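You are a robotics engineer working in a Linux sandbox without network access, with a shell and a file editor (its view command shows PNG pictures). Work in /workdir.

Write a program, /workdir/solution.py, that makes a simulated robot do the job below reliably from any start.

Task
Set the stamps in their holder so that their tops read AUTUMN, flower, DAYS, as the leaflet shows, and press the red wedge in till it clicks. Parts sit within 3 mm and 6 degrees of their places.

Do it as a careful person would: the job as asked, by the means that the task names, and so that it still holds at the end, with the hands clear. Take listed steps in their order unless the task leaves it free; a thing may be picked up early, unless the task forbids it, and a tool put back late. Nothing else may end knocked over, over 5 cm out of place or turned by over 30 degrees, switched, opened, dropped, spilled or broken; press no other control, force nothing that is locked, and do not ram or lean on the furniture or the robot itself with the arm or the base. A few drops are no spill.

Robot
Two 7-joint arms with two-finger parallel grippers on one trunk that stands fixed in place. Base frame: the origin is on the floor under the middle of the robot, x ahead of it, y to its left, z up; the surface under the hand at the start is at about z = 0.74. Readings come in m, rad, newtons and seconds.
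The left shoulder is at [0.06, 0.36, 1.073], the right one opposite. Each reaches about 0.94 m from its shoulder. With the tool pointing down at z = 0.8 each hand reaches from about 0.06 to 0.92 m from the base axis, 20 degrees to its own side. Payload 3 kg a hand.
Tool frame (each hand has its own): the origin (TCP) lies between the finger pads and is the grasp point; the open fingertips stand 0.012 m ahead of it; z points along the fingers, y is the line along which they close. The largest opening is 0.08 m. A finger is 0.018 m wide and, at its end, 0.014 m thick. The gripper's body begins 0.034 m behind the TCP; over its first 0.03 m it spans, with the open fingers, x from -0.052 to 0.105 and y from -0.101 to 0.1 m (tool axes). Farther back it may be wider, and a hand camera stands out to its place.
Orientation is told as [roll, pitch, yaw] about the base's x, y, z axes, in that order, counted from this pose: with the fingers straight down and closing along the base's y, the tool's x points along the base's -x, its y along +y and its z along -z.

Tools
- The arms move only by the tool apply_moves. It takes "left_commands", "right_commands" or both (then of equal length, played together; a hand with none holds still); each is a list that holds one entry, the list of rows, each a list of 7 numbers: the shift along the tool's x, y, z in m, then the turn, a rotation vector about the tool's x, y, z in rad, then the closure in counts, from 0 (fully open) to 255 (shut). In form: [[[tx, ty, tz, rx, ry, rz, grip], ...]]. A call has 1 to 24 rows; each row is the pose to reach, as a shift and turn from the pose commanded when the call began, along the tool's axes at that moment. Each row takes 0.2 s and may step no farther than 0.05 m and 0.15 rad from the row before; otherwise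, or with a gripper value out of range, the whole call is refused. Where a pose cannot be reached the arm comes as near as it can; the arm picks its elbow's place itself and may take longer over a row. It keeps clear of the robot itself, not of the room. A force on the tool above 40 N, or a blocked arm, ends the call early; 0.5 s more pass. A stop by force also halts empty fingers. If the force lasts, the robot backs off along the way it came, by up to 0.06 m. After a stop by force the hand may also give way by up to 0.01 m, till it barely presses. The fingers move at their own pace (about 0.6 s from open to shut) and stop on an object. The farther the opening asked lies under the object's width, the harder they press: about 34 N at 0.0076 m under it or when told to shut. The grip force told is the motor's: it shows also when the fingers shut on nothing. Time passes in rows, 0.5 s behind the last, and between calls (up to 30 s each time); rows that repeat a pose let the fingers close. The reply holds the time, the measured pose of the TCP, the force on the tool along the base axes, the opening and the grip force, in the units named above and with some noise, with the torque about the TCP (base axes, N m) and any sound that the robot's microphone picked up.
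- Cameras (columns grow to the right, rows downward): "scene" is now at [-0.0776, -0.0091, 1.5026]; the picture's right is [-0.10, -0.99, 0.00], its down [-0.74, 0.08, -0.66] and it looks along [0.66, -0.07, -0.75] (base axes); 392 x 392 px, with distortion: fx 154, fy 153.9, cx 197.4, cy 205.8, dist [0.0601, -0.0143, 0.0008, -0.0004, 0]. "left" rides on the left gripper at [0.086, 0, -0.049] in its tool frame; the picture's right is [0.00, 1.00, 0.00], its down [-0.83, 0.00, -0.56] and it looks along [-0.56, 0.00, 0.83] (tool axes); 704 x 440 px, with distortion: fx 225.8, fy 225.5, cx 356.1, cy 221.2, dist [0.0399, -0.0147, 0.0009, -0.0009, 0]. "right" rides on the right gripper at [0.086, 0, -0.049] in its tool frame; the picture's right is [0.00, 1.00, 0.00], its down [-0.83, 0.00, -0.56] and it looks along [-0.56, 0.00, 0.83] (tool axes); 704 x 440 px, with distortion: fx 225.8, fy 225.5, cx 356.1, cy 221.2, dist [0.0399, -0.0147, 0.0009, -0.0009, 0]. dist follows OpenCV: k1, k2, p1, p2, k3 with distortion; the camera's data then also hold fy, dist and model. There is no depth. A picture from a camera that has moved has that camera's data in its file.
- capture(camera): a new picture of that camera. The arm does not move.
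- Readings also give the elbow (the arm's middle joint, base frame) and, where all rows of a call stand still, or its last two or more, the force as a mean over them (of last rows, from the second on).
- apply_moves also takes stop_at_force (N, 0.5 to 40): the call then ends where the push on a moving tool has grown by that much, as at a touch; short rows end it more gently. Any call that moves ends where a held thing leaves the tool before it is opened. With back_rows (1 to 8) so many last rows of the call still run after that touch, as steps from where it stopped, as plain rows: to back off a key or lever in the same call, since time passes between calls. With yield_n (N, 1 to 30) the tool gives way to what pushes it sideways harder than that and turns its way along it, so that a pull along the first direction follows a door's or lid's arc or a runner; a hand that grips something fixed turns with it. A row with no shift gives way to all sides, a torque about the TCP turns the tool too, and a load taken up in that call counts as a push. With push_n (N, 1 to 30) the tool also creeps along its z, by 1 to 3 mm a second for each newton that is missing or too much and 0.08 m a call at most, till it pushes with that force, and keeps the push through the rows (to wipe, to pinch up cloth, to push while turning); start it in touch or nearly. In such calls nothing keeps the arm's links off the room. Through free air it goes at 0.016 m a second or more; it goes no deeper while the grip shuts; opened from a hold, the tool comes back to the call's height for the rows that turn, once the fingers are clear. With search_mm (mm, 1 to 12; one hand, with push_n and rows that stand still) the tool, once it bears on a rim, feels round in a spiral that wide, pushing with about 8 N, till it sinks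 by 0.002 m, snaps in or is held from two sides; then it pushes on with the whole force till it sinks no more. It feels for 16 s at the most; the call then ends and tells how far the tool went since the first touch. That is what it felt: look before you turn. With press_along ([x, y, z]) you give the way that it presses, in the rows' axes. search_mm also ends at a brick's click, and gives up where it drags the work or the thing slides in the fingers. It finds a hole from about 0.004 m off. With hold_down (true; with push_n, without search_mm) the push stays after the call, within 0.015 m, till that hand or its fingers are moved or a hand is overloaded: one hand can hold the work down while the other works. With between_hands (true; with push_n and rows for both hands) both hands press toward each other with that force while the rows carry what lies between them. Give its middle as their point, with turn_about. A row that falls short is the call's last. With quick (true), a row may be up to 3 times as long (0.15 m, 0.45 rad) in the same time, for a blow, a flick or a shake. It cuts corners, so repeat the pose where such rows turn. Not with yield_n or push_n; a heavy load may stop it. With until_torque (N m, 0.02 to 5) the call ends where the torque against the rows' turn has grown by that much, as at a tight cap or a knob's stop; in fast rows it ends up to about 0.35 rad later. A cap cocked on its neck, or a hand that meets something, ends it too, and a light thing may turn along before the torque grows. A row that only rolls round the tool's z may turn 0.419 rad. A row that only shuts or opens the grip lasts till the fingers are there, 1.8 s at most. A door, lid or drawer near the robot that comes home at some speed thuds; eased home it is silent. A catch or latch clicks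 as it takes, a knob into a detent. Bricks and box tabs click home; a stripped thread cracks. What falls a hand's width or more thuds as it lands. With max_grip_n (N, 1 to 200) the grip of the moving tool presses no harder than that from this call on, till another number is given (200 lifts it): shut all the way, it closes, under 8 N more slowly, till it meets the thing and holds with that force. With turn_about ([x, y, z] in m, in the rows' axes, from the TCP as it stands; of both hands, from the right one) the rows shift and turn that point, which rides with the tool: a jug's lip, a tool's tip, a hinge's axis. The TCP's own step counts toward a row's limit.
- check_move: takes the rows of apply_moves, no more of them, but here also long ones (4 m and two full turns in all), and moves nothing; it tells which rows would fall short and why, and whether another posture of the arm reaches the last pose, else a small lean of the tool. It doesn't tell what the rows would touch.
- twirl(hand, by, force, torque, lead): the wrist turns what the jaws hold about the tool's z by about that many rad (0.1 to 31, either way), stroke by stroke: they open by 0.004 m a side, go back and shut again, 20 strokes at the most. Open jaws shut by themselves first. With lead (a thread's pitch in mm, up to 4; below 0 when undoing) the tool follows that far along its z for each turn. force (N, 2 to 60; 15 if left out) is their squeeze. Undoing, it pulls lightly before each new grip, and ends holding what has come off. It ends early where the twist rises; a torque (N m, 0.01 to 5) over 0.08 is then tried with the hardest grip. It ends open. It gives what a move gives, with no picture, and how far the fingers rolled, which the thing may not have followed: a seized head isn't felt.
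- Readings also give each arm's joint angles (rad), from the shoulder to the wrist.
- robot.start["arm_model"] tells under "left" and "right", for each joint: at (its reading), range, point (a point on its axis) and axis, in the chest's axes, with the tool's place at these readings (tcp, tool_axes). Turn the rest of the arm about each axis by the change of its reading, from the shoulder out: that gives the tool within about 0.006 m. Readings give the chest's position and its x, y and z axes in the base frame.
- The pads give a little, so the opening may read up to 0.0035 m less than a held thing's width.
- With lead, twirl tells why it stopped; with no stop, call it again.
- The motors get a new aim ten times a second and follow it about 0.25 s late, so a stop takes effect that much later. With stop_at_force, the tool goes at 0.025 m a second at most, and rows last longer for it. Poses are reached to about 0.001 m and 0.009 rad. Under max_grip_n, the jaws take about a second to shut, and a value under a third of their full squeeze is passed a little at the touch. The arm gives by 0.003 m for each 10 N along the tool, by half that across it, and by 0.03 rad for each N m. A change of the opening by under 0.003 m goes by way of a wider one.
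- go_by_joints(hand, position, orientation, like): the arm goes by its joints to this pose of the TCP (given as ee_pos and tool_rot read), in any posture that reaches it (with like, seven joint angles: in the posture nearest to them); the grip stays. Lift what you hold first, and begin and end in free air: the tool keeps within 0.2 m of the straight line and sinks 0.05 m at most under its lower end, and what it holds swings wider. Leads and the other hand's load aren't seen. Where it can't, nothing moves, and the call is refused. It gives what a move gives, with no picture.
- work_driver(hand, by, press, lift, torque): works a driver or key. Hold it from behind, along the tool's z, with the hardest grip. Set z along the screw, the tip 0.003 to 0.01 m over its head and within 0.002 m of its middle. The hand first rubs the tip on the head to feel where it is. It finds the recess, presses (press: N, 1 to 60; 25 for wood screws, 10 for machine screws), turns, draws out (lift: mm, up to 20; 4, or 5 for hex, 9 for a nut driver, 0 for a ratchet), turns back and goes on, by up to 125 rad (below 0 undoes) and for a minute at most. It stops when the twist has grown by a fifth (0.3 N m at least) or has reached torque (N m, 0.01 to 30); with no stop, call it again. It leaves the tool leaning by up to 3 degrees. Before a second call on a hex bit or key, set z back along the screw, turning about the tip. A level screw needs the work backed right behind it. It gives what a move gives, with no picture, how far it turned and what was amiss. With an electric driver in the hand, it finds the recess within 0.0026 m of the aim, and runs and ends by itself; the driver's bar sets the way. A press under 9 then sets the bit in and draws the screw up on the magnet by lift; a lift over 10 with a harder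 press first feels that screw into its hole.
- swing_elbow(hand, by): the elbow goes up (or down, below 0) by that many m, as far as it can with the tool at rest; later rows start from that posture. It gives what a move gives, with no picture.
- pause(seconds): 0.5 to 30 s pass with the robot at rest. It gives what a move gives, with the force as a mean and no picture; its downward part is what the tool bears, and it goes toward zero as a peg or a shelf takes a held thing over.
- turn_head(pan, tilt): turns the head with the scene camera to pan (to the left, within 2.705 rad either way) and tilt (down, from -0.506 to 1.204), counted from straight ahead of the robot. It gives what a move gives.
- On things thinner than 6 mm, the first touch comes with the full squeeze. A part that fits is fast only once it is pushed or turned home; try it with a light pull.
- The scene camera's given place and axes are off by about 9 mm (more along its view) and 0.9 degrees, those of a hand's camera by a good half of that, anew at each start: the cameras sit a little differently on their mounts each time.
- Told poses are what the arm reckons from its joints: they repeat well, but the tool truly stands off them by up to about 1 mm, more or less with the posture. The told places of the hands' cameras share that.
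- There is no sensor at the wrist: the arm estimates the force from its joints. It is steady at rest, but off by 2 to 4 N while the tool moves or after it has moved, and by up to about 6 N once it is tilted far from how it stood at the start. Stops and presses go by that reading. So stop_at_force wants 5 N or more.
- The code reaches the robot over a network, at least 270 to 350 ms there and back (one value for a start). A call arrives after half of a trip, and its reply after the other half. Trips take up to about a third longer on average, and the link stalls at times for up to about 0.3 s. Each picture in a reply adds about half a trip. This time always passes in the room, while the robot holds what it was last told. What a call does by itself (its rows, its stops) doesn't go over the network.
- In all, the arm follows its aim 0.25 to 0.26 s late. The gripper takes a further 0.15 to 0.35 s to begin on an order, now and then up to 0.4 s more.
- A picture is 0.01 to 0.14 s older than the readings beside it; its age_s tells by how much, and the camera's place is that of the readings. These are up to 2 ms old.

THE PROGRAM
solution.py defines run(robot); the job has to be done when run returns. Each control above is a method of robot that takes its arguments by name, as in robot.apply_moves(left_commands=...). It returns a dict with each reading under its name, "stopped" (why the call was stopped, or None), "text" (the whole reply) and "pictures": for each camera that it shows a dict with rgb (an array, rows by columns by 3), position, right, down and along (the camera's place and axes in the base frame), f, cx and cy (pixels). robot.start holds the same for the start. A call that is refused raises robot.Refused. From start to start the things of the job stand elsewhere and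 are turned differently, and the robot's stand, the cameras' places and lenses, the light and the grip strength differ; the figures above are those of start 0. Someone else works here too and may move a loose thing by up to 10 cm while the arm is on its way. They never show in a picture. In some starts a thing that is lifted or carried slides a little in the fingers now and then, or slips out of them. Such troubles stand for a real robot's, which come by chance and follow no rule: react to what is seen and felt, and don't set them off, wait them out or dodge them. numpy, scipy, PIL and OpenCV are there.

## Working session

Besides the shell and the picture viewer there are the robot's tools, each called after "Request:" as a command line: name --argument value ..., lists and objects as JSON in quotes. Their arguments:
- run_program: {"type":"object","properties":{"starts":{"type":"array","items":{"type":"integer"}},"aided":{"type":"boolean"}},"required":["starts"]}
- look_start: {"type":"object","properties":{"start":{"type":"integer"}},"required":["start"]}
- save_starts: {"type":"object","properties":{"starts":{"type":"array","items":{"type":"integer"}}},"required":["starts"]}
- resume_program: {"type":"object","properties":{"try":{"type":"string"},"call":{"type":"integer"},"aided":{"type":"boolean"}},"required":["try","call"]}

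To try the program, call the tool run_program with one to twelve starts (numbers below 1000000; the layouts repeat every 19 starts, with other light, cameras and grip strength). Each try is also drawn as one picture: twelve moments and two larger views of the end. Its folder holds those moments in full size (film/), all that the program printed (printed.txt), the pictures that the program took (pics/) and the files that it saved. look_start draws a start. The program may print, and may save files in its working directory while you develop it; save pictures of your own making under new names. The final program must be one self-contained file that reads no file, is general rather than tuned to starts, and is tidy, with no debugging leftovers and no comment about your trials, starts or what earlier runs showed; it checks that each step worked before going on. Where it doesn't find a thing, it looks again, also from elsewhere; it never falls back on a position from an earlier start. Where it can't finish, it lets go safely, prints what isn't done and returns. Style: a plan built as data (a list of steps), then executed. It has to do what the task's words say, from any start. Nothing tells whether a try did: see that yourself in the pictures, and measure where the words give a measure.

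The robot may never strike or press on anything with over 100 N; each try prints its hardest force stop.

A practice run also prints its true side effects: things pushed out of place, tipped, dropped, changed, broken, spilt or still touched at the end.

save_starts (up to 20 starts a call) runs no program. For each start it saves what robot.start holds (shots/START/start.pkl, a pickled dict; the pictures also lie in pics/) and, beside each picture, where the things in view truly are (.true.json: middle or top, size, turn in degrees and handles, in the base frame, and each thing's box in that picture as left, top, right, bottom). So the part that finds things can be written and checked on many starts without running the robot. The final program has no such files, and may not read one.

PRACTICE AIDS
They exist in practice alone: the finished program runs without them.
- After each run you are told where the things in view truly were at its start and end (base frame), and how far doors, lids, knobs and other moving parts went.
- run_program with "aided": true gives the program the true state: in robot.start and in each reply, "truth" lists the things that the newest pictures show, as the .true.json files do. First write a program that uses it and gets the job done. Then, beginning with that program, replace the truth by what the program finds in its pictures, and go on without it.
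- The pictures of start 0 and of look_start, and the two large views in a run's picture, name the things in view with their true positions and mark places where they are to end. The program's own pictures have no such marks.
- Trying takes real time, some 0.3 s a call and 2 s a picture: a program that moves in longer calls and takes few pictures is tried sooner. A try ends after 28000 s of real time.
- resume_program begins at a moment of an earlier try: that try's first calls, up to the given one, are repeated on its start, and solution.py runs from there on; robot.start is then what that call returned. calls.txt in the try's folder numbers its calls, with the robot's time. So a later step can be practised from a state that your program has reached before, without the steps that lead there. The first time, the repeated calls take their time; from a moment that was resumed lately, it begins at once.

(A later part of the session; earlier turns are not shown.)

Request:
run_program --starts '[42,46,47,55,40,62]' --aided true

```text
start 42: the program ran to its end; ended at 765 s after 413 calls; force stops 0; side effects: none; picture: runs/012_start42/film.png
truly, at the start (base frame, m): letter a stamp middle [0.629, 0.072, 0.776], turned -73.0 degrees; letter a stamp middle [0.553, -0.055, 0.776], turned 31.0 degrees; letter d stamp middle [0.706, 0.147, 0.776], turned -38.0 degrees; letter m stamp middle [0.757, 0.23, 0.776], turned -60.0 degrees; letter n stamp middle [0.745, -0.141, 0.776], turned -159.0 degrees; letter s stamp middle [0.821, -0.03, 0.776], turned 24.0 degrees; letter t stamp middle [0.816, -0.157, 0.776], turned -139.0 degrees; letter u stamp middle [0.841, -0.101, 0.776], turned -72.0 degrees; letter u stamp middle [0.6, -0.25, 0.776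], turned -42.0 degrees; letter y stamp middle [0.582, -0.312, 0.776], turned -14.0 degrees; flower stamp middle [0.631, 0.196, 0.776], turned 48.0 degrees; locking wedge middle [0.803, -0.222, 0.776], turned 158.0 degrees; letter o stamp middle [0.58, 0.18, 0.776], turned -104.0 degrees; letter e stamp middle [0.635, 0.29, 0.776], turned -98.0 degrees; stamp project board middle [0.68, 0.03, 0.755], turned -90.0 degrees; letter r stamp middle [0.69, -0.12, 0.776], turned -81.0 degrees
truly, at the end (base frame, m): letter a stamp middle [0.754, 0.128, 0.78], turned -90.0 degrees; letter a stamp middle [0.755, -0.017, 0.78], turned -90.0 degrees; letter d stamp middle [0.754, 0.001, 0.78], turned -90.0 degrees; letter m stamp middle [0.754, 0.056, 0.78], turned -90.0 degrees; letter n stamp middle [0.755, 0.038, 0.78], turned -90.0 degrees; letter s stamp middle [0.755, -0.053, 0.78], turned -90.0 degrees; letter t stamp middle [0.755, 0.092, 0.78], turned -90.0 degrees; letter u stamp middle [0.755, 0.11, 0.78], turned -90.0 degrees; letter u stamp middle [0.755, 0.074, 0.78], turned -90.0 degrees; letter y stamp middle [0.755, -0.035, 0.78], turned -90.0 degrees; flower stamp middle [0.754, 0.019, 0.78], turned 90.0 degrees; locking wedge middle [0.755, -0.069, 0.783], turned -90.0 degrees; cloth middle [0.674, 0.533, 0.746], its own corners [[0.536, 0.636, 0.743], [0.535, 0.428, 0.745], [0.825, 0.453, 0.741], [0.811, 0.592, 0.741]], 59% lying open; letter e stamp middle [0.635, 0.29, 0.776], turned -98.0 degrees
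Trying again: stopped in row 13 (right hand): the held thing left the tool; the commanded pose is now the measured one
The stamps are set and the wedge has clicked.

start 46: the program ran to its end; ended at 820 s after 448 calls; force stops 0; side effects: none; picture: runs/012_start46/film.png
truly, at the start (base frame, m): letter a stamp middle [0.784, 0.186, 0.776], turned 96.0 degrees; letter a stamp middle [0.637, 0.273, 0.776], turned -93.0 degrees; letter d stamp middle [0.624, -0.077, 0.776], turned 107.0 degrees; letter m stamp middle [0.539, 0.014, 0.776], turned 67.0 degrees; letter n stamp middle [0.559, -0.088, 0.776], turned 90.0 degrees; letter s stamp middle [0.8, -0.22, 0.776], turned 168.0 degrees; letter t stamp middle [0.573, -0.029, 0.776], turned -141.0 degrees; letter u stamp middle [0.69, -0.356, 0.776], turned 96.0 degrees; letter u stamp middle [0.583, -0.323, 0.776], turned -178.0 degrees; letter y stamp middle [0.768, -0.26, 0.776], turned 131.0 degrees; flower stamp middle [0.639, -0.343, 0.776], turned 49.0 degrees; locking wedge middle [0.824, -0.087, 0.776], turned 101.0 degrees; letter e stamp middle [0.635, 0.24, 0.776], turned -98.0 degrees; letter o stamp middle [0.58, 0.13, 0.776], turned -104.0 degrees; letter r stamp middle [0.69, -0.17, 0.776], turned -81.0 degrees; stamp project board middle [0.68, -0.02, 0.755], turned -90.0 degrees
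truly, at the end (base frame, m): letter a stamp middle [0.755, 0.078, 0.78], turned -90.0 degrees; letter a stamp middle [0.755, -0.067, 0.78], turned -90.0 degrees; letter d stamp middle [0.755, -0.049, 0.78], turned -90.0 degrees; letter m stamp middle [0.755, 0.006, 0.78], turned -90.0 degrees; letter n stamp middle [0.755, -0.012, 0.78], turned 90.0 degrees; letter s stamp middle [0.756, -0.104, 0.78], turned -90.0 degrees; letter t stamp middle [0.756, 0.042, 0.78], turned -90.0 degrees; letter u stamp middle [0.756, 0.024, 0.78], turned -90.0 degrees; letter u stamp middle [0.755, 0.06, 0.78], turned -90.0 degrees; letter y stamp middle [0.755, -0.085, 0.78], turned -90.0 degrees; flower stamp middle [0.755, -0.031, 0.78], turned 90.0 degrees; locking wedge middle [0.755, -0.12, 0.783], turned 91.0 degrees; cloth middle [0.674, 0.483, 0.746], its own corners [[0.536, 0.585, 0.743], [0.535, 0.378, 0.745], [0.825, 0.403, 0.741], [0.812, 0.541, 0.741]], 59% lying open; letter e stamp middle [0.635, 0.24, 0.776], turned -98.0 degrees
Trying again: stopped in row 10 (right hand): the held thing left the tool; the commanded pose is now the measured one
The stamps are set and the wedge has clicked.

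start 47: the program ran to its end; ended at 820 s after 460 calls; force stops 0; side effects: none; picture: runs/012_start47/film.png
truly, at the start (base frame, m): letter a stamp middle [0.53, 0.211, 0.776], turned 121.0 degrees; letter a stamp middle [0.77, 0.017, 0.776], turned 110.0 degrees; letter d stamp middle [0.562, 0.25, 0.776], turned 117.0 degrees; letter m stamp middle [0.599, -0.055, 0.776], turned 60.0 degrees; letter n stamp middle [0.613, 0.252, 0.776], turned 84.0 degrees; letter s stamp middle [0.593, -0.264, 0.776], turned -25.0 degrees; letter t stamp middle [0.793, -0.282, 0.776], turned 115.0 degrees; letter u stamp middle [0.469, -0.149, 0.776], turned -131.0 degrees; letter u stamp middle [0.696, -0.239, 0.776], turned -18.0 degrees; letter y stamp middle [0.564, -0.195, 0.776], turned -88.0 degrees; flower stamp middle [0.57, 0.037, 0.776], turned 139.0 degrees; locking wedge middle [0.538, -0.337, 0.776], turned 62.0 degrees; letter o stamp middle [0.53, 0.08, 0.776], turned -104.0 degrees; letter e stamp middle [0.585, 0.19, 0.776], turned -98.0 degrees; letter r stamp middle [0.64, -0.22, 0.776], turned -81.0 degrees; stamp project board middle [0.63, -0.07, 0.755], turned -90.0 degrees
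truly, at the end (base frame, m): letter a stamp middle [0.705, -0.117, 0.78], turned -90.0 degrees; letter a stamp middle [0.705, 0.028, 0.78], turned -90.0 degrees; letter d stamp middle [0.705, -0.099, 0.78], turned -90.0 degrees; letter m stamp middle [0.704, -0.044, 0.78], turned -90.0 degrees; letter n stamp middle [0.705, -0.062, 0.78], turned 90.0 degrees; letter s stamp middle [0.705, -0.154, 0.78], turned -90.0 degrees; letter t stamp middle [0.705, -0.008, 0.78], turned -90.0 degrees; letter u stamp middle [0.704, -0.026, 0.78], turned -90.0 degrees; letter u stamp middle [0.705, 0.01, 0.78], turned -90.0 degrees; letter y stamp middle [0.705, -0.135, 0.78], turned -90.0 degrees; flower stamp middle [0.705, -0.081, 0.78], turned 90.0 degrees; locking wedge middle [0.705, -0.169, 0.783], turned 90.0 degrees; cloth middle [0.624, 0.433, 0.746], its own corners [[0.486, 0.535, 0.743], [0.485, 0.328, 0.745], [0.775, 0.353, 0.741], [0.761, 0.492, 0.741]], 59% lying open; letter e stamp middle [0.585, 0.19, 0.776], turned -98.0 degrees
Trying again: the T slipped out of the fingers
Trying again: stopped in row 20 (left hand): the held thing left the tool; the commanded pose is now the measured one
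The stamps are set and the wedge has clicked.

start 55: the program ran to its end; ended at 593 s after 349 calls; force stops 0; side effects: none; picture: runs/012_start55/film.png
truly, at the start (base frame, m): letter a stamp middle [0.544, 0.222, 0.776], turned -72.0 degrees; letter a stamp middle [0.545, -0.024, 0.776], turned 32.0 degrees; letter d stamp middle [0.468, 0.022, 0.776], turned 98.0 degrees; letter m stamp middle [0.639, 0.032, 0.776], turned 67.0 degrees; letter n stamp middle [0.493, 0.199, 0.776], turned -17.0 degrees; letter s stamp middle [0.486, -0.262, 0.776], turned 116.0 degrees; letter t stamp middle [0.543, -0.299, 0.776], turned 94.0 degrees; letter u stamp middle [0.735, -0.212, 0.776], turned -170.0 degrees; letter u stamp middle [0.601, -0.379, 0.758], turned -109.0 degrees; letter y stamp middle [0.613, -0.105, 0.776], turned -146.0 degrees; flower stamp middle [0.492, -0.152, 0.776], turned -118.0 degrees; locking wedge middle [0.562, -0.096, 0.776], turned -120.0 degrees; letter o stamp middle [0.53, 0.13, 0.776], turned -104.0 degrees; letter e stamp middle [0.585, 0.24, 0.776], turned -98.0 degrees; letter r stamp middle [0.64, -0.17, 0.776], turned -81.0 degrees; stamp project board middle [0.63, -0.02, 0.755], turned -90.0 degrees
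truly, at the end (base frame, m): letter a stamp middle [0.706, 0.078, 0.78], turned -90.0 degrees; letter a stamp middle [0.705, -0.067, 0.78], turned -90.0 degrees; letter d stamp middle [0.705, -0.049, 0.78], turned -90.0 degrees; letter m stamp middle [0.705, 0.005, 0.78], turned -90.0 degrees; letter n stamp middle [0.705, -0.013, 0.78], turned -90.0 degrees; letter s stamp middle [0.705, -0.105, 0.78], turned -90.0 degrees; letter t stamp middle [0.705, 0.042, 0.78], turned -90.0 degrees; letter u stamp middle [0.706, 0.06, 0.78], turned -90.0 degrees; letter u stamp middle [0.705, 0.024, 0.78], turned -90.0 degrees; letter y stamp middle [0.706, -0.085, 0.78], turned -90.0 degrees; flower stamp middle [0.705, -0.031, 0.78], turned -90.0 degrees; locking wedge middle [0.705, -0.12, 0.783], turned -90.0 degrees; cloth middle [0.624, 0.483, 0.746], its own corners [[0.486, 0.585, 0.743], [0.485, 0.378, 0.745], [0.775, 0.403, 0.741], [0.762, 0.541, 0.741]], 59% lying open; letter e stamp middle [0.585, 0.24, 0.776], turned -98.0 degrees
The stamps are set and the wedge has clicked.

start 40: the program ran to its end; ended at 571 s after 335 calls; force stops 0; side effects: none; picture: runs/012_start40/film.png
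truly, at the start (base frame, m): letter a stamp middle [0.613, 0.168, 0.776], turned 71.0 degrees; letter a stamp middle [0.644, 0.034, 0.776], turned 30.0 degrees; letter d stamp middle [0.614, 0.342, 0.776], turned -27.0 degrees; letter m stamp middle [0.561, 0.186, 0.776], turned -95.0 degrees; letter n stamp middle [0.685, 0.33, 0.776], turned -141.0 degrees; letter s stamp middle [0.597, -0.041, 0.776], turned -22.0 degrees; letter t stamp middle [0.63, -0.251, 0.751], turned 173.0 degrees; letter u stamp middle [0.505, 0.14, 0.776], turned 38.0 degrees; letter u stamp middle [0.537, -0.042, 0.776], turned 114.0 degrees; letter y stamp middle [0.58, 0.036, 0.776], turned -8.0 degrees; flower stamp middle [0.769, 0.106, 0.776], turned -63.0 degrees; locking wedge middle [0.446, -0.023, 0.758], turned 152.0 degrees; letter o stamp middle [0.53, 0.28, 0.776], turned -104.0 degrees; letter e stamp middle [0.585, 0.39, 0.776], turned -98.0 degrees; stamp project board middle [0.63, 0.13, 0.755], turned -90.0 degrees; stamp holder middle [0.705, 0.13, 0.768], turned -90.0 degrees
truly, at the end (base frame, m): letter a stamp middle [0.705, 0.082, 0.78], turned -91.0 degrees; letter a stamp middle [0.705, 0.227, 0.78], turned -90.0 degrees; letter d stamp middle [0.705, 0.101, 0.78], turned -90.0 degrees; letter m stamp middle [0.704, 0.155, 0.78], turned -90.0 degrees; letter n stamp middle [0.704, 0.137, 0.78], turned -90.0 degrees; letter s stamp middle [0.704, 0.045, 0.78], turned -88.0 degrees; letter t stamp middle [0.705, 0.191, 0.78], turned -90.0 degrees; letter u stamp middle [0.705, 0.173, 0.78], turned -90.0 degrees; letter u stamp middle [0.705, 0.209, 0.78], turned -90.0 degrees; letter y stamp middle [0.704, 0.064, 0.78], turned -91.0 degrees; flower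 stamp middle [0.705, 0.119, 0.78], turned -90.0 degrees; locking wedge middle [0.705, 0.03, 0.783], turned 91.0 degrees; letter e stamp middle [0.585, 0.39, 0.776], turned -98.0 degrees; letter o stamp middle [0.53, 0.28, 0.776], turned -104.0 degrees; cloth middle [0.624, 0.633, 0.746], its own corners [[0.486, 0.735, 0.743], [0.485, 0.528, 0.745], [0.775, 0.553, 0.741], [0.762, 0.691, 0.741]], 59% lying open
The stamps are set and the wedge has clicked.

start 62: the program ran to its end; ended at 643 s after 358 calls; force stops 0; side effects: none; picture: runs/012_start62/film.png
truly, at the start (base frame, m): letter a stamp middle [0.754, -0.145, 0.776], turned -133.0 degrees; letter a stamp middle [0.66, -0.133, 0.776], turned 62.0 degrees; letter d stamp middle [0.573, -0.162, 0.776], turned -61.0 degrees; letter m stamp middle [0.757, 0.139, 0.776], turned 87.0 degrees; letter n stamp middle [0.692, -0.06, 0.776], turned -15.0 degrees; letter s stamp middle [0.673, -0.324, 0.776], turned -119.0 degrees; letter t stamp middle [0.736, -0.028, 0.776], turned -139.0 degrees; letter u stamp middle [0.567, -0.301, 0.776], turned -60.0 degrees; letter u stamp middle [0.798, -0.231, 0.776], turned 139.0 degrees; letter y stamp middle [0.676, -0.389, 0.776], turned 63.0 degrees; flower stamp middle [0.85, -0.036, 0.776], turned 112.0 degrees; locking wedge middle [0.878, -0.111, 0.776], turned -163.0 degrees; letter o stamp middle [0.63, 0.08, 0.776], turned -104.0 degrees; letter e stamp middle [0.685, 0.19, 0.776], turned -98.0 degrees; stamp project board middle [0.73, -0.07, 0.755], turned -90.0 degrees; letter r stamp middle [0.74, -0.22, 0.776], turned -81.0 degrees
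truly, at the end (base frame, m): letter a stamp middle [0.805, 0.028, 0.78], turned -90.0 degrees; letter a stamp middle [0.805, -0.117, 0.78], turned -90.0 degrees; letter d stamp middle [0.805, -0.099, 0.78], turned -90.0 degrees; letter m stamp middle [0.805, -0.044, 0.78], turned -90.0 degrees; letter n stamp middle [0.805, -0.062, 0.78], turned -90.0 degrees; letter s stamp middle [0.805, -0.154, 0.78], turned -89.0 degrees; letter t stamp middle [0.805, -0.008, 0.78], turned -90.0 degrees; letter u stamp middle [0.805, -0.026, 0.78], turned -90.0 degrees; letter u stamp middle [0.805, 0.01, 0.78], turned -90.0 degrees; letter y stamp middle [0.805, -0.135, 0.78], turned -90.0 degrees; flower stamp middle [0.805, -0.08, 0.78], turned 90.0 degrees; locking wedge middle [0.805, -0.169, 0.783], turned -89.0 degrees
The stamps are set and the wedge has clicked.
```

```bash
cd /workdir && wc -l src/*.py && cat src/a_head.py
```

```text
  259 src/a_head.py
  399 src/b_vision.py
  222 src/c_arm.py
  267 src/d_plan.py
  365 src/e_job.py
 1512 total
"""Sets the stamps AUTUMN, flower, DAYS in their holder and locks them with the red wedge.

The hand cameras survey the bench and are calibrated on the stamps' labels. Each part is then
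looked at closely, stood up or moved within reach if need be, lowered into the slot by feel and
checked in a picture. Lengths are in metres and angles in radians, except where it says otherwise.
"""
import contextlib
import heapq
import itertools
from collections import Counter
from dataclasses import dataclass, replace
from typing import Callable

import cv2
import numpy as np
from scipy.optimize import least_squares
from scipy.spatial import ConvexHull
from scipy.spatial.transform import Rotation

# ------------------------------------------------------------------ the things of the job

FLOWER, WEDGE, UNREAD, HOLDER = "flower", "wedge", "unread stamp", "holder"
ROW = [*"AUTUMN", FLOWER, *"DAYS"]
REVERSIBLE = {"N", "O", FLOWER, WEDGE}          # these look the same after half a turn

MM = 0.001
UP = np.array([0.0, 0.0, 1.0])
TABLE_Z, BOARD_Z, LEDGE_Z, RIM_Z = 0.740, 0.758, 0.762, 0.779
STAMP_SIZE = np.array([0.018, 0.022, 0.036])    # along the line of text, up the letter, foot to top
WEDGE_SIZE = np.array([0.012, 0.022, 0.036])
HOLDER_SIZE = np.array([0.256, 0.035, 0.021])
HEIGHT = STAMP_SIZE[2]
SLOT_END = 0.1064                               # from the holder's middle to either end of its slot
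WEDGE_HOME_Z = 0.783                            # height of the wedge's middle once it has clicked
TRIANGLE_X = 0.119                              # the red mark at the wedge's end of the holder

# Blocks in the holder's frame (x along the text, y up the letters): x, y, half sizes, top.
BOARD = (0.0, -0.077, 0.345, 0.165, BOARD_Z)
HOLDER_BLOCKS = [(0.0, 0.0, SLOT_END, 0.0115, LEDGE_Z),
                 (0.0, 0.0145, 0.128, 0.003, RIM_Z), (0.0, -0.0145, 0.128, 0.003, RIM_Z),
                 (0.1173, 0.0, 0.011, 0.0175, RIM_Z), (-0.1173, 0.0, 0.011, 0.0175, RIM_Z)]
FITTINGS = [(0.123, 0.0, 0.015, 0.027, 0.768), (-0.123, 0.0, 0.015, 0.027, 0.768),  # holder's jig
            (0.200, -0.008, 0.020, 0.025, 0.771),                                   # wooden nest
            (-0.505, -0.085, 0.115, 0.165, 0.773)]                                  # cloth
LEAFLET_FOOT, LEAFLET_HALF_WIDTH, LEAFLET_SLOPE = 0.106, 0.25, np.radians(60)

# The marks on the labels as strokes, in millimetres from the label's middle.
GLYPHS = {
    "A": [[(-5.35, -8.3), (0, 6.1), (5.35, -8.3)], [(-3, -2.2), (3, -2.2)]],
    "U": [[(-5, 9), (-5, -2.6), (-3.9, -5), (-1.6, -6.3), (1.6, -6.3), (3.9, -5), (5, -2.6), (5, 9)]],
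    "T": [[(-5.15, 6.3), (5.15, 6.3)], [(0, 6.3), (0, -6.5)]],
    "M": [[(-5.1, -9), (-5, 6.2), (0, -0.5), (5, 6.2), (5.1, -9)]],
    "N": [[(-5.1, -9), (-5.1, 6.45), (5.1, -6.45), (5.1, 9)]],
    "D": [[(-5, 6.25), (-5, -6.25), (1, -6), (3.5, -4.4), (5, -1.7), (5, 1.7), (3.5, 4.4), (1, 6),
           (-5, 6.25)]],
    "Y": [[(-4.8, 7.3), (0, 0.3), (4.8, 7.3)], [(0, 0.3), (0, -6.6)]],
    "S": [[(2.8, 5), (1.6, 6.1), (-1.5, 5.9), (-3, 4), (-2.2, 1.6), (2.2, -1.4), (3, -3.8), (2.1, -5.6),
           (-1, -6.4), (-3.2, -4.9)]],
    "E": [[(3.1, 6.2), (-3.2, 6.2), (-3.2, -6.2), (3.2, -6.2)], [(-3.2, 0), (2.9, 0)]],
    "O": [[(5.25 * np.cos(a), 6.35 * np.sin(a)) for a in np.radians(range(0, 361, 20))]],
    "R": [[(-4.6, -9), (-4.6, 6.3), (-0.2, 6.1), (1.5, 4.6), (1.6, 2.3), (-0.1, 0.2), (-4.3, 0)],
          [(-0.6, 0), (5.1, -8.2)]],
    FLOWER: [[(0, -5.9), (0, 5.9)], [(-5.1, -3), (5.1, 3)], [(-5.1, 3), (5.1, -3)]],
}


class Stuck(Exception):
    """A step of the plan can't be finished."""


class Mishap(Exception):
    """Something didn't go as expected; the step looks again and has another try."""


# ------------------------------------------------------------------ geometry

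def turn(axis, angle):
    return Rotation.from_rotvec(np.multiply.outer(angle, axis)).as_matrix()


def heading(vector):
    return np.arctan2(vector[1], vector[0])


def wrap(angle):
    return (angle + np.pi) % (2 * np.pi) - np.pi


def unit(rows):
    return rows / (np.linalg.norm(rows, axis=-1, keepdims=True) + 1e-9)


def grid(*axes):
    return np.array(list(itertools.product(*axes)), float)


def box_corners(size):
    return grid(*[(-0.5, 0.5)] * 3) * size


def climb(score, start, step, halvings=4):
    """Pattern search for the largest value of `score`, which rates many rows of values at once."""
    best, step = np.array(start, float), np.array(step, float)
    moves = grid(*[(0, -1, 1)] * len(best))
    for _ in range(5 * halvings):
        scores = score(best + moves * step)
        pick = int(np.argmax(scores))
        best = best + moves[pick] * step
        if pick == 0:
            step, halvings = step / 2, halvings - 1
            if not halvings:
                break
    return best, float(scores[pick])


@dataclass(eq=False)
class Part:
    """A stamp, the wedge or the holder. The columns of `axes` go with its sizes."""
    name: str
    centre: np.ndarray
    axes: np.ndarray

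    @property
    def size(self):
        return {WEDGE: WEDGE_SIZE, HOLDER: HOLDER_SIZE}.get(self.name, STAMP_SIZE)

    @property
    def uprightness(self):
        """1 on its foot, 0 lying, -1 on its head."""
        return round(self.axes[2, 2])

    @property
    def leans(self):
        return abs(self.axes[2]).max() < 0.99

    @property
    def stands(self):
        return self.uprightness == 1 and not self.leans

    @property
    def half_height(self):
        return abs(self.axes[2]) @ self.size / 2

    @property
    def top(self):
        return self.centre + UP * self.half_height

    @property
    def corners(self):
        return self.centre + box_corners(self.size) @ self.axes.T

    def distance(self, point):
        return np.linalg.norm((self.centre - point)[:2])

    def is_at(self, place, distance, angle):
        straight = self.axes[:, 0] @ place.axes[:, 0]
        return (self.distance(place.centre) < distance and abs(self.centre[2] - place.centre[2]) < 0.002
                and (abs(straight) if self.name in REVERSIBLE else straight) > np.cos(angle))

    def room(self, point):
        """How far a point lies outside its outline, seen from above."""
        return np.max(block_gaps([self.block()], point[None])[:2])

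    def block(self):
        """Its outline as an obstacle: x, y, heading, half sizes, top."""
        angle = heading(self.axes[:, np.argmin(abs(self.axes[2]))])
        return [*self.centre[:2], angle, *(abs(turn(UP, -angle) @ self.axes) @ self.size / 2)[:2], self.top[2]]


def block_gaps(blocks, points):
    """How far each point lies outside each block: along its length, along its width and above it."""
    x, y, angle, half_x, half_y, top = np.asarray(blocks).T[:, :, None]
    dx, dy = points[:, 0] - x, points[:, 1] - y
    return (abs(np.cos(angle) * dx + np.sin(angle) * dy) - half_x,
            abs(np.cos(angle) * dy - np.sin(angle) * dx) - half_y, points[:, 2] - top)


class Bench:
    """What is known of the work place."""

    def __init__(self, holder):
        self.holder = holder
        self.board = replace(holder)
        self.row = []           # the stamps that stand in their places, from the first on
        self.parts = []         # all other parts
        self.spares = []        # the stamps that aren't needed, as they stood at first

    def fixtures(self):
        return [[*(frame.centre + frame.axes @ [x, y, 0])[:2], heading(frame.axes[:, 0]), *rest]
                for frame, blocks in ((self.board, [BOARD]), (self.holder, HOLDER_BLOCKS), (self.board, FITTINGS))
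                for x, y, *rest in blocks]

    def blocks(self, *without):
        return np.array(self.fixtures() + [part.block() for part in self.row + self.parts if part not in without])

    def spot(self, x, y, z):
        """The point at (x, y) from the board's middle, in the holder's axes."""
        return np.r_[(self.board.centre + self.board.axes @ [BOARD[0] + x, BOARD[1] + y, 0])[:2], z]

    def levels(self, point):
        """The heights of the surfaces on which a part with its middle over `point` may rest."""
        blocks = np.array(self.fixtures())
        outside = np.maximum(*block_gaps(blocks, point[None])[:2])[:, 0]
        lowest = max([TABLE_Z, *blocks[outside < -0.004, 5]])
        return sorted({z for z in [TABLE_Z, *blocks[outside < 0.012, 5]] if z >= lowest})

    def could_prop(self, part):
        """Whether something higher than what it rests on is near enough for that part to lean on."""
        others = [other for other in self.parts if other.distance(part.centre) < 0.012]
        blocks = self.blocks(*others)
        blocks = blocks[blocks[:, 5] > part.corners[:, 2].min() + 0.003]
        return np.maximum(*block_gaps(blocks, part.corners)[:2]).min() < 0.006

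    def clearances(self, points, radii, blocks):
        """The least distance of some balls from the table, the leaflet and, if it is small, each block."""
        along, back, _ = ((points - self.board.centre) @ self.board.axes).T
        radii, table = np.broadcast_to(radii, len(points)), points[:, 2] - TABLE_Z
        leaflet = np.maximum(table * np.cos(LEAFLET_SLOPE) - (back - LEAFLET_FOOT) * np.sin(LEAFLET_SLOPE),
                             abs(along) - LEAFLET_HALF_WIDTH)
        low = table - radii < 0.075
        gaps = np.sqrt(sum(np.maximum(gap, 0) ** 2 for gap in block_gaps(blocks, points[low]))) - radii[low]
        return np.concatenate([((table, leaflet) - radii).min(axis=1), gaps.min(axis=1, initial=1.0)])

    def place(self, index):
        """The part of that number in the row as it is to stand; the wedge comes after the stamps."""
        x = -SLOT_END + STAMP_SIZE[0] * (index + 0.5)
        name, z = (ROW[index], LEDGE_Z + HEIGHT / 2) if index < len(ROW) else (WEDGE, WEDGE_HOME_Z)
        if name == WEDGE:
            x = (x - STAMP_SIZE[0] / 2 + SLOT_END) / 2
        return Part(name, np.r_[(self.holder.centre + x * self.holder.axes[:, 0])[:2], z], self.holder.axes)

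    def next_place(self):
        """Where the next part goes, allowing for how the last stamp of the row was seen to stand."""
        place = self.place(len(self.row))
        if self.row:
            along = place.axes[:, 0]
            off = (self.row[-1].centre - self.place(len(self.row) - 1).centre) @ along
            place.centre = place.centre + np.clip(off / (1 + (place.name == WEDGE)), -0.002, 0.002) * along
        return place

    def is_seated(self, stamp, index):
        return stamp.is_at(self.place(index), 0.004, 0.1)

    def add(self, part):
        """Notes a part in place of whatever was thought to be there."""
        self.parts = [other for other in self.parts if other.distance(part.centre) > 0.012] + [part]

    def forget(self, part):
        self.parts = [other for other in self.parts if other.distance(part.centre) > 0.005]

    def named(self, name):
        return [part for part in self.parts if part.name == name]

    def missing_stamps(self):
        """How many stamps have been seen neither with their label up nor otherwise."""
        unseen = Counter(ROW + [spare.name for spare in self.spares])
        unseen -= Counter(part.name for part in self.row + self.parts)
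        return sum(unseen.values()) - len(self.named(UNREAD))
```

```bash
cd /workdir && cat src/e_job.py
```

```text
# ------------------------------------------------------------------ the job

# Camera poses for the left hand, mirrored for the right: ahead of and beside the board's middle,
# height, yaw, tilt. The second set looks from elsewhere and takes in the table round the board.
SURVEYS = [[(-0.18, 0.30, 0.99, 0.0, 0.35), (-0.02, 0.30, 0.98, 0.0, 0.1), (-0.03, 0.07, 0.97, 0.0, 0.0),
            (-0.16, 0.08, 0.98, 0.0, 0.6), (-0.02, 0.22, 0.91, -1.57, 0.0), (0.03, 0.16, 0.92, -2.95, 0.0)],
           [(-0.03, 0.43, 0.97, 0.0, 0.2), (-0.24, 0.40, 0.97, 0.0, 0.5), (-0.28, 0.14, 0.97, 0.0, 0.5),
            (-0.10, 0.17, 0.95, 0.0, 0.3), (-0.07, 0.02, 0.93, 0.0, 0.0), (0.04, 0.30, 0.93, -1.57, 0.0),
            (0.02, 0.10, 0.93, -2.6, 0.0)]]
TRIES = 24      # transfers and recoveries that may be spent on bringing one part to its place


class Job:
    """The steps of the plan and what they have found out so far."""

    def __init__(self, robot):
        self.robot = robot
        self.arms = [Arm(robot, name) for name in SIDES]
        self.labels = Labels()
        self.bench = self.planner = self.mounts = None
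        self.current = None     # the transfer that is under way
        self.mishaps = 0
        self.lookouts = {}      # for each stamp of the row, an arm and a pose from which it was seen

    # Looking.

    def make_way(self, arm=None):
        for other in self.arms:
            if other is not arm and not other.pose.near(other.rest, 0.02, 0.1):
                other.move(*self.planner.route(other, other.pose, other.rest))

    def travel(self, arm, goal):
        self.make_way(arm)
        arm.move(*self.planner.route(arm, arm.pose, goal))

    def views(self, pictures):
        return [View(picture, self.mounts[hand], hidden) for hand, picture, hidden in pictures]

    def look(self, arm):
        views = self.views([arm.picture()])
        self.labels.update(self.bench, views)
        return views[0]

    def look_around(self, part, bearings):
        arm, poses = self.planner.viewpoints(part, bearings)
        pictures = []
        for pose in poses:
            self.travel(arm, pose)
            pictures.append(arm.picture())
        views = self.views(pictures)
        self.labels.update(self.bench, views)
        return views

    def surveys(self):
        """Takes one set of pictures of the bench after the other, and each time yields all so far."""
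        pictures, middle = [], self.bench.spot(0, 0, 0)
        for poses in SURVEYS:
            for arm, (ahead, beside, z, yaw, tilt) in itertools.product(self.arms, poses):
                pose = Pose(middle + [ahead, arm.side * beside, z], arm.side * yaw, tilt)
                pose = pose.shifted(-pose.axes @ CAMERA_IN_TOOL)
                if arm.span(pose) < ARM_SPAN - 0.006:
                    with contextlib.suppress(Mishap):
                        arm.set_opening(FULL_OPENING)
                        self.travel(arm, pose)
                        pictures.append(arm.picture())
            yield pictures

    def take_stock(self, views):
        self.bench.parts = [part for part in self.bench.parts if part.name in GLYPHS]
        self.labels.update(self.bench, views)
        find_blocks(self.bench, views, WEDGE)
        if self.bench.missing_stamps():
            find_blocks(self.bench, views, UNREAD)

    def find(self, place):
        """The part to work on for that place. A missing stamp may be one whose label doesn't show."""
        bench, surveys = self.bench, self.surveys()
        while not bench.named(place.name) and (place.name == WEDGE or bench.missing_stamps() > 0):
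            pictures = next(surveys, None)
            if pictures is None:
                break
            self.take_stock(self.views(pictures))
        parts = bench.named(place.name) or bench.named(UNREAD) * (place.name != WEDGE)
        if not parts:
            raise Stuck(f"the {place.name} can't be found")
        return min(parts, key=lambda part: part.distance(place.centre))

    def inspect(self, part):
        """Looks at a part that shows no label from all sides, to see how it rests and where its foot is."""
        views = self.look_around(part, part.block()[2] + np.arange(4) * np.pi / 2)
        if part not in self.bench.parts:
            return None
        self.bench.forget(part)
        score, part = fit_block(self.bench, views, part.name, part.centre)
        if score < 0.27:
            return None
        part = tell_ends(views, part)[1]
        if part.name == UNREAD and part.stands:
            return None
        self.bench.add(part)
        return part

    # Handling.

    def choose(self, part, place):
        """The best transfer that the arm itself confirms it can make."""
        for transfer in itertools.islice(self.planner.transfers(part, place), 20):
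            self.make_way(transfer.arm)
            if self.planner.confirm(transfer):
                return transfer
        self.make_way()
        self.bench.forget(part)
        raise Mishap(f"there is no safe way to move the {part.name}")

    def approach(self, part, place):
        """Hovers over the part until a fresh picture bears the chosen transfer out. None if it is gone."""
        transfer = self.choose(part, place)
        for _ in range(3):
            planned, arm = transfer, transfer.arm
            arm.set_opening(transfer.opening)
            self.travel(arm, self.planner.hover(transfer.pick))
            view = self.look(arm)
            if part.name not in GLYPHS and view.shows(part.centre, 0.01, 1.2 * MM):
                if OUTLINES[part.name].fit([view], part)[0] < 0.2:
                    self.bench.forget(part)
            if part not in self.bench.parts:
                return None
            transfer = self.choose(part, place)
            if transfer.arm is arm and transfer.pick.near(planned.pick, 0.01, 0.3):
                break
        return transfer

    def pick(self, transfer):
        arm = transfer.arm
        arm.set_opening(transfer.opening)
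        self.travel(arm, self.planner.hover(transfer.pick))
        blocked = arm.feel(transfer.pick)
        if not blocked:
            arm.set_opening(0.0)
        if blocked or abs(arm.width - (transfer.width - 0.001)) > 0.002:
            self.planner.failed.append(transfer.pick)
            raise Mishap(f"no grip on the {transfer.part.name}")
        arm.load = transfer.load
        self.bench.forget(transfer.part)

    @staticmethod
    def check_grip(transfer):
        if transfer.arm.width < transfer.width - 0.004:
            raise Mishap(f"the {transfer.part.name} slipped out of the fingers")

    def let_go(self, arm):
        """Opens the fingers a little and lifts them clear."""
        arm.load = np.zeros((0, 3))
        if arm.is_shut:
            arm.set_opening(arm.width + 0.010)
        clear = self.planner.hover(arm.pose.at_height(min(arm.point[2], 0.8)))
        if clear.point[2] > arm.point[2]:
            arm.move(clear)

    def set_down(self, transfer):
        arm = transfer.arm
        self.look(arm)
        if any(part.distance(transfer.result.centre) < 0.03 for part in self.bench.parts):
            raise Mishap("something has come to stand on the free spot")
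        arm.feel(transfer.put.shifted(-0.008 * UP))
        self.check_grip(transfer)
        if arm.point[2] > transfer.put.point[2] + 0.012:
            self.bench.add(replace(transfer.result, name=UNREAD))
            raise Mishap("something lies on the free spot")
        self.let_go(arm)
        self.bench.add(replace(transfer.result))
        self.look(arm)

    def insert(self, transfer):
        """Lowers the part into the slot. A stamp is then slid up to its neighbour, the wedge pushed home."""
        arm, is_wedge = transfer.arm, transfer.part.name == WEDGE
        score, holder = shift_holder([self.look(arm)], self.bench.holder, 1, 0.0025, 0.2 * MM)
        self.bench.holder = holder if score > 0.15 else self.bench.holder
        transfer = transfer.ending_at(self.bench.next_place())
        along, across = transfer.result.axes.T[:2]
        for aside in (0.0, 0.0015, -0.0015):
            entry = transfer.put.shifted(aside * across + (0 if is_wedge else INSERT_GAP) * along)
            arm.move(entry.at_height(arm.pose.point[2]))
            arm.feel(entry.shifted(-0.008 * UP), force=WEDGE_N if is_wedge else TOUCH_N)
            self.check_grip(transfer)
            if arm.point[2] < entry.point[2] + 0.010 or is_wedge and arm.clicked:
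                break
            arm.move(arm.pose.shifted(0.012 * UP))
        else:
            self.planner.failed.append(transfer.put)
            raise Mishap(f"the {transfer.part.name} doesn't go into the slot")
        if not is_wedge:
            lifted = arm.pose.shifted(0.0015 * UP)
            arm.feel(lifted, lifted.shifted(-(INSERT_GAP + 0.006) * along))
        self.let_go(arm)
        self.bench.add(transfer.result)
        if not is_wedge:
            self.look(arm)
            self.lookouts[len(self.bench.row)] = arm, arm.pose
        elif not arm.clicked:
            self.press_home(transfer.result, transfer.result)

    def press_home(self, wedge, place):
        """Presses on the top of the wedge, which stands in its place, with the shut fingers."""
        grips = self.planner.grips(place, [1], MILD, self.bench.blocks(wedge))
        if not grips:
            raise Stuck("the fingers can't get at the wedge")
        arm, home = grips[0].arm, replace(grips[0].pick, point=place.top + UP * finger_depth(grips[0].pick.tilt))
        home.point[:2] -= (home.axes @ [FINGER_HALF_WIDTH * -np.sign(home.tilt), 0, TIP_AHEAD])[:2]
        arm.set_opening(0.0)
        self.travel(arm, self.planner.hover(home))
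        arm.feel(home.shifted(-0.008 * UP), force=PRESS_N)
        self.let_go(arm)
        if not arm.clicked:
            raise Stuck("the wedge is in the slot but doesn't click")

    def recover(self):
        """Puts back what is still held, and lifts the open hand clear."""
        transfer, arm = self.current, self.current.arm
        if len(arm.load) and arm.width > transfer.width - 0.004:
            self.travel(arm, self.planner.hover(transfer.pick))
            arm.feel(transfer.pick.shifted(-0.004 * UP))
            self.bench.add(transfer.part)
        self.let_go(arm)
        self.current = None
        self.look(arm)

    def advance(self, place):
        """Takes the part for that place one transfer nearer to it, or moves aside what is in its way."""
        part = self.find(place)
        obstacle = self.planner.obstacle(part, place)
        if obstacle:
            part, place = obstacle, None
        part = part if part.name in GLYPHS else self.inspect(part)
        if part and place and part.name == WEDGE and part.uprightness and part.distance(place.centre) < 0.008:
            return self.press_home(part, place)
        transfer = self.current = part and self.approach(part, place)
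        if transfer:
            self.pick(transfer)
            self.travel(transfer.arm, self.planner.hover(transfer.put))
            self.check_grip(transfer)
            into_slot = transfer.result is place and place not in self.bench.spares
            (self.insert if into_slot else self.set_down)(transfer)
            self.current = None

    def bring(self, place, arrived):
        """Works on the part for that place until it has `arrived`, clearing up after any mishap."""
        for _ in range(TRIES):
            if arrived() and not self.current:
                return
            try:
                self.recover() if self.current else self.advance(place)
            except Mishap as mishap:
                self.mishaps += 1
                print(f"Trying again: {mishap}")
        raise Stuck(f"the {place.name} won't go to its place")

    # The steps.

    def find_holder(self):
        holder = spot_holder([View(picture) for picture in self.robot.start["pictures"].values()])
        for pan, tilt in ((0.0, 0.85), (0.4, 0.8), (-0.4, 0.8)):
            if holder is None:
                for arm in self.arms:
                    arm.move(arm.rest.at_height(1.1))
                self.robot.turn_head(pan=pan, tilt=tilt)
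                holder = spot_holder([View(self.robot.capture(camera="scene")["pictures"]["scene"])])
        if holder is None:
            raise Stuck("the holder isn't in sight")
        self.bench = Bench(holder)
        self.planner = Planner(self.bench, self.arms)

    def survey_bench(self):
        """Calibrates the hand cameras, measures the holder and finds the parts."""
        bench = self.bench
        for pictures in self.surveys():
            views = [View(picture, hidden=hidden) for _, picture, hidden in pictures]
            bench.board = bench.holder = measure_holder(views, bench.holder)[1]
            self.mounts = calibrate(self.labels, bench, pictures)
            if self.mounts:
                break
        else:
            raise Stuck("too few stamps are in sight to calibrate the cameras")
        views = self.views(pictures)
        score, holder = measure_holder(views, bench.holder)
        if score < 0.25:
            raise Stuck("the holder isn't where it was seen, with its mark at the right")
        bench.board = bench.holder = holder
        self.take_stock(views)
        bench.spares = [replace(part) for part in bench.parts if part.name in GLYPHS and part.name not in ROW]

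    def set_stamp(self, index):
        """Brings the stamp of that number to the holder, until a picture shows it in its place."""
        bench = self.bench

        def seated():
            return [stamp for stamp in bench.named(ROW[index]) if bench.is_seated(stamp, index)]

        self.bring(bench.next_place(), seated)
        bench.row.append(seated()[0])
        bench.forget(bench.row[-1])

    def check_row(self):
        """Reads the whole row once more before it is locked, from where its stamps were put in."""
        bench, views = self.bench, []
        for index, stamp in enumerate(bench.row):
            for lookout in (None, min(index + 2, len(ROW) - 1), index):
                if lookout in self.lookouts:
                    arm, pose = self.lookouts[lookout]
                    self.travel(arm, pose)
                    views.append(self.look(arm))
                score, seen = self.labels.fit(views, stamp.name, stamp.top, heading(stamp.axes[:, 0]))
                if score > STILL_THERE and bench.is_seated(seen, index):
                    break
            else:
                raise Stuck(f"stamp {index + 1}, {stamp.name}, is no longer seen in its place")

    def lock_row(self):
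        for arm in self.arms:
            arm.clicked = False
        self.bring(self.bench.next_place(), lambda: any(arm.clicked for arm in self.arms))
        self.bench.parts = [part for part in self.bench.parts if part.name != WEDGE]
        self.bench.row.append(self.bench.next_place())

    def mind_spares(self):
        """After a mishap, looks whether the spare stamps still stand as they did, and puts them back if not."""
        for home in self.bench.spares if self.mishaps else []:
            self.look_around(home, [np.pi])
            self.bring(home, lambda: any(part.is_at(home, 0.02, 0.3) for part in self.bench.named(home.name)))

    def clear_hands(self):
        if self.current:
            self.recover()
        self.make_way()


@dataclass
class Step:
    title: str
    action: Callable
    arguments: tuple = ()


PLAN = [Step("find the holder", Job.find_holder),
        Step("survey the bench", Job.survey_bench),
        *[Step(f"set stamp {index + 1}, {name}", Job.set_stamp, (index,)) for index, name in enumerate(ROW)],
        Step("check the row", Job.check_row),
        Step("press the wedge in till it clicks", Job.lock_row),
        Step("see that the spare stamps stand as before", Job.mind_spares),
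        Step("take the hands clear", Job.clear_hands)]


def run(robot):
    job, troubles = Job(robot), (Stuck, Mishap, robot.Refused)
    for number, step in enumerate(PLAN):
        try:
            step.action(job, *step.arguments)
        except troubles as trouble:
            print(f"Stopped: {trouble}. Not done: {'; '.join(left.title for left in PLAN[number:])}.")
            if job.planner:
                with contextlib.suppress(*troubles):
                    job.clear_hands()
            return
    print("The stamps are set and the wedge has clicked.")
```

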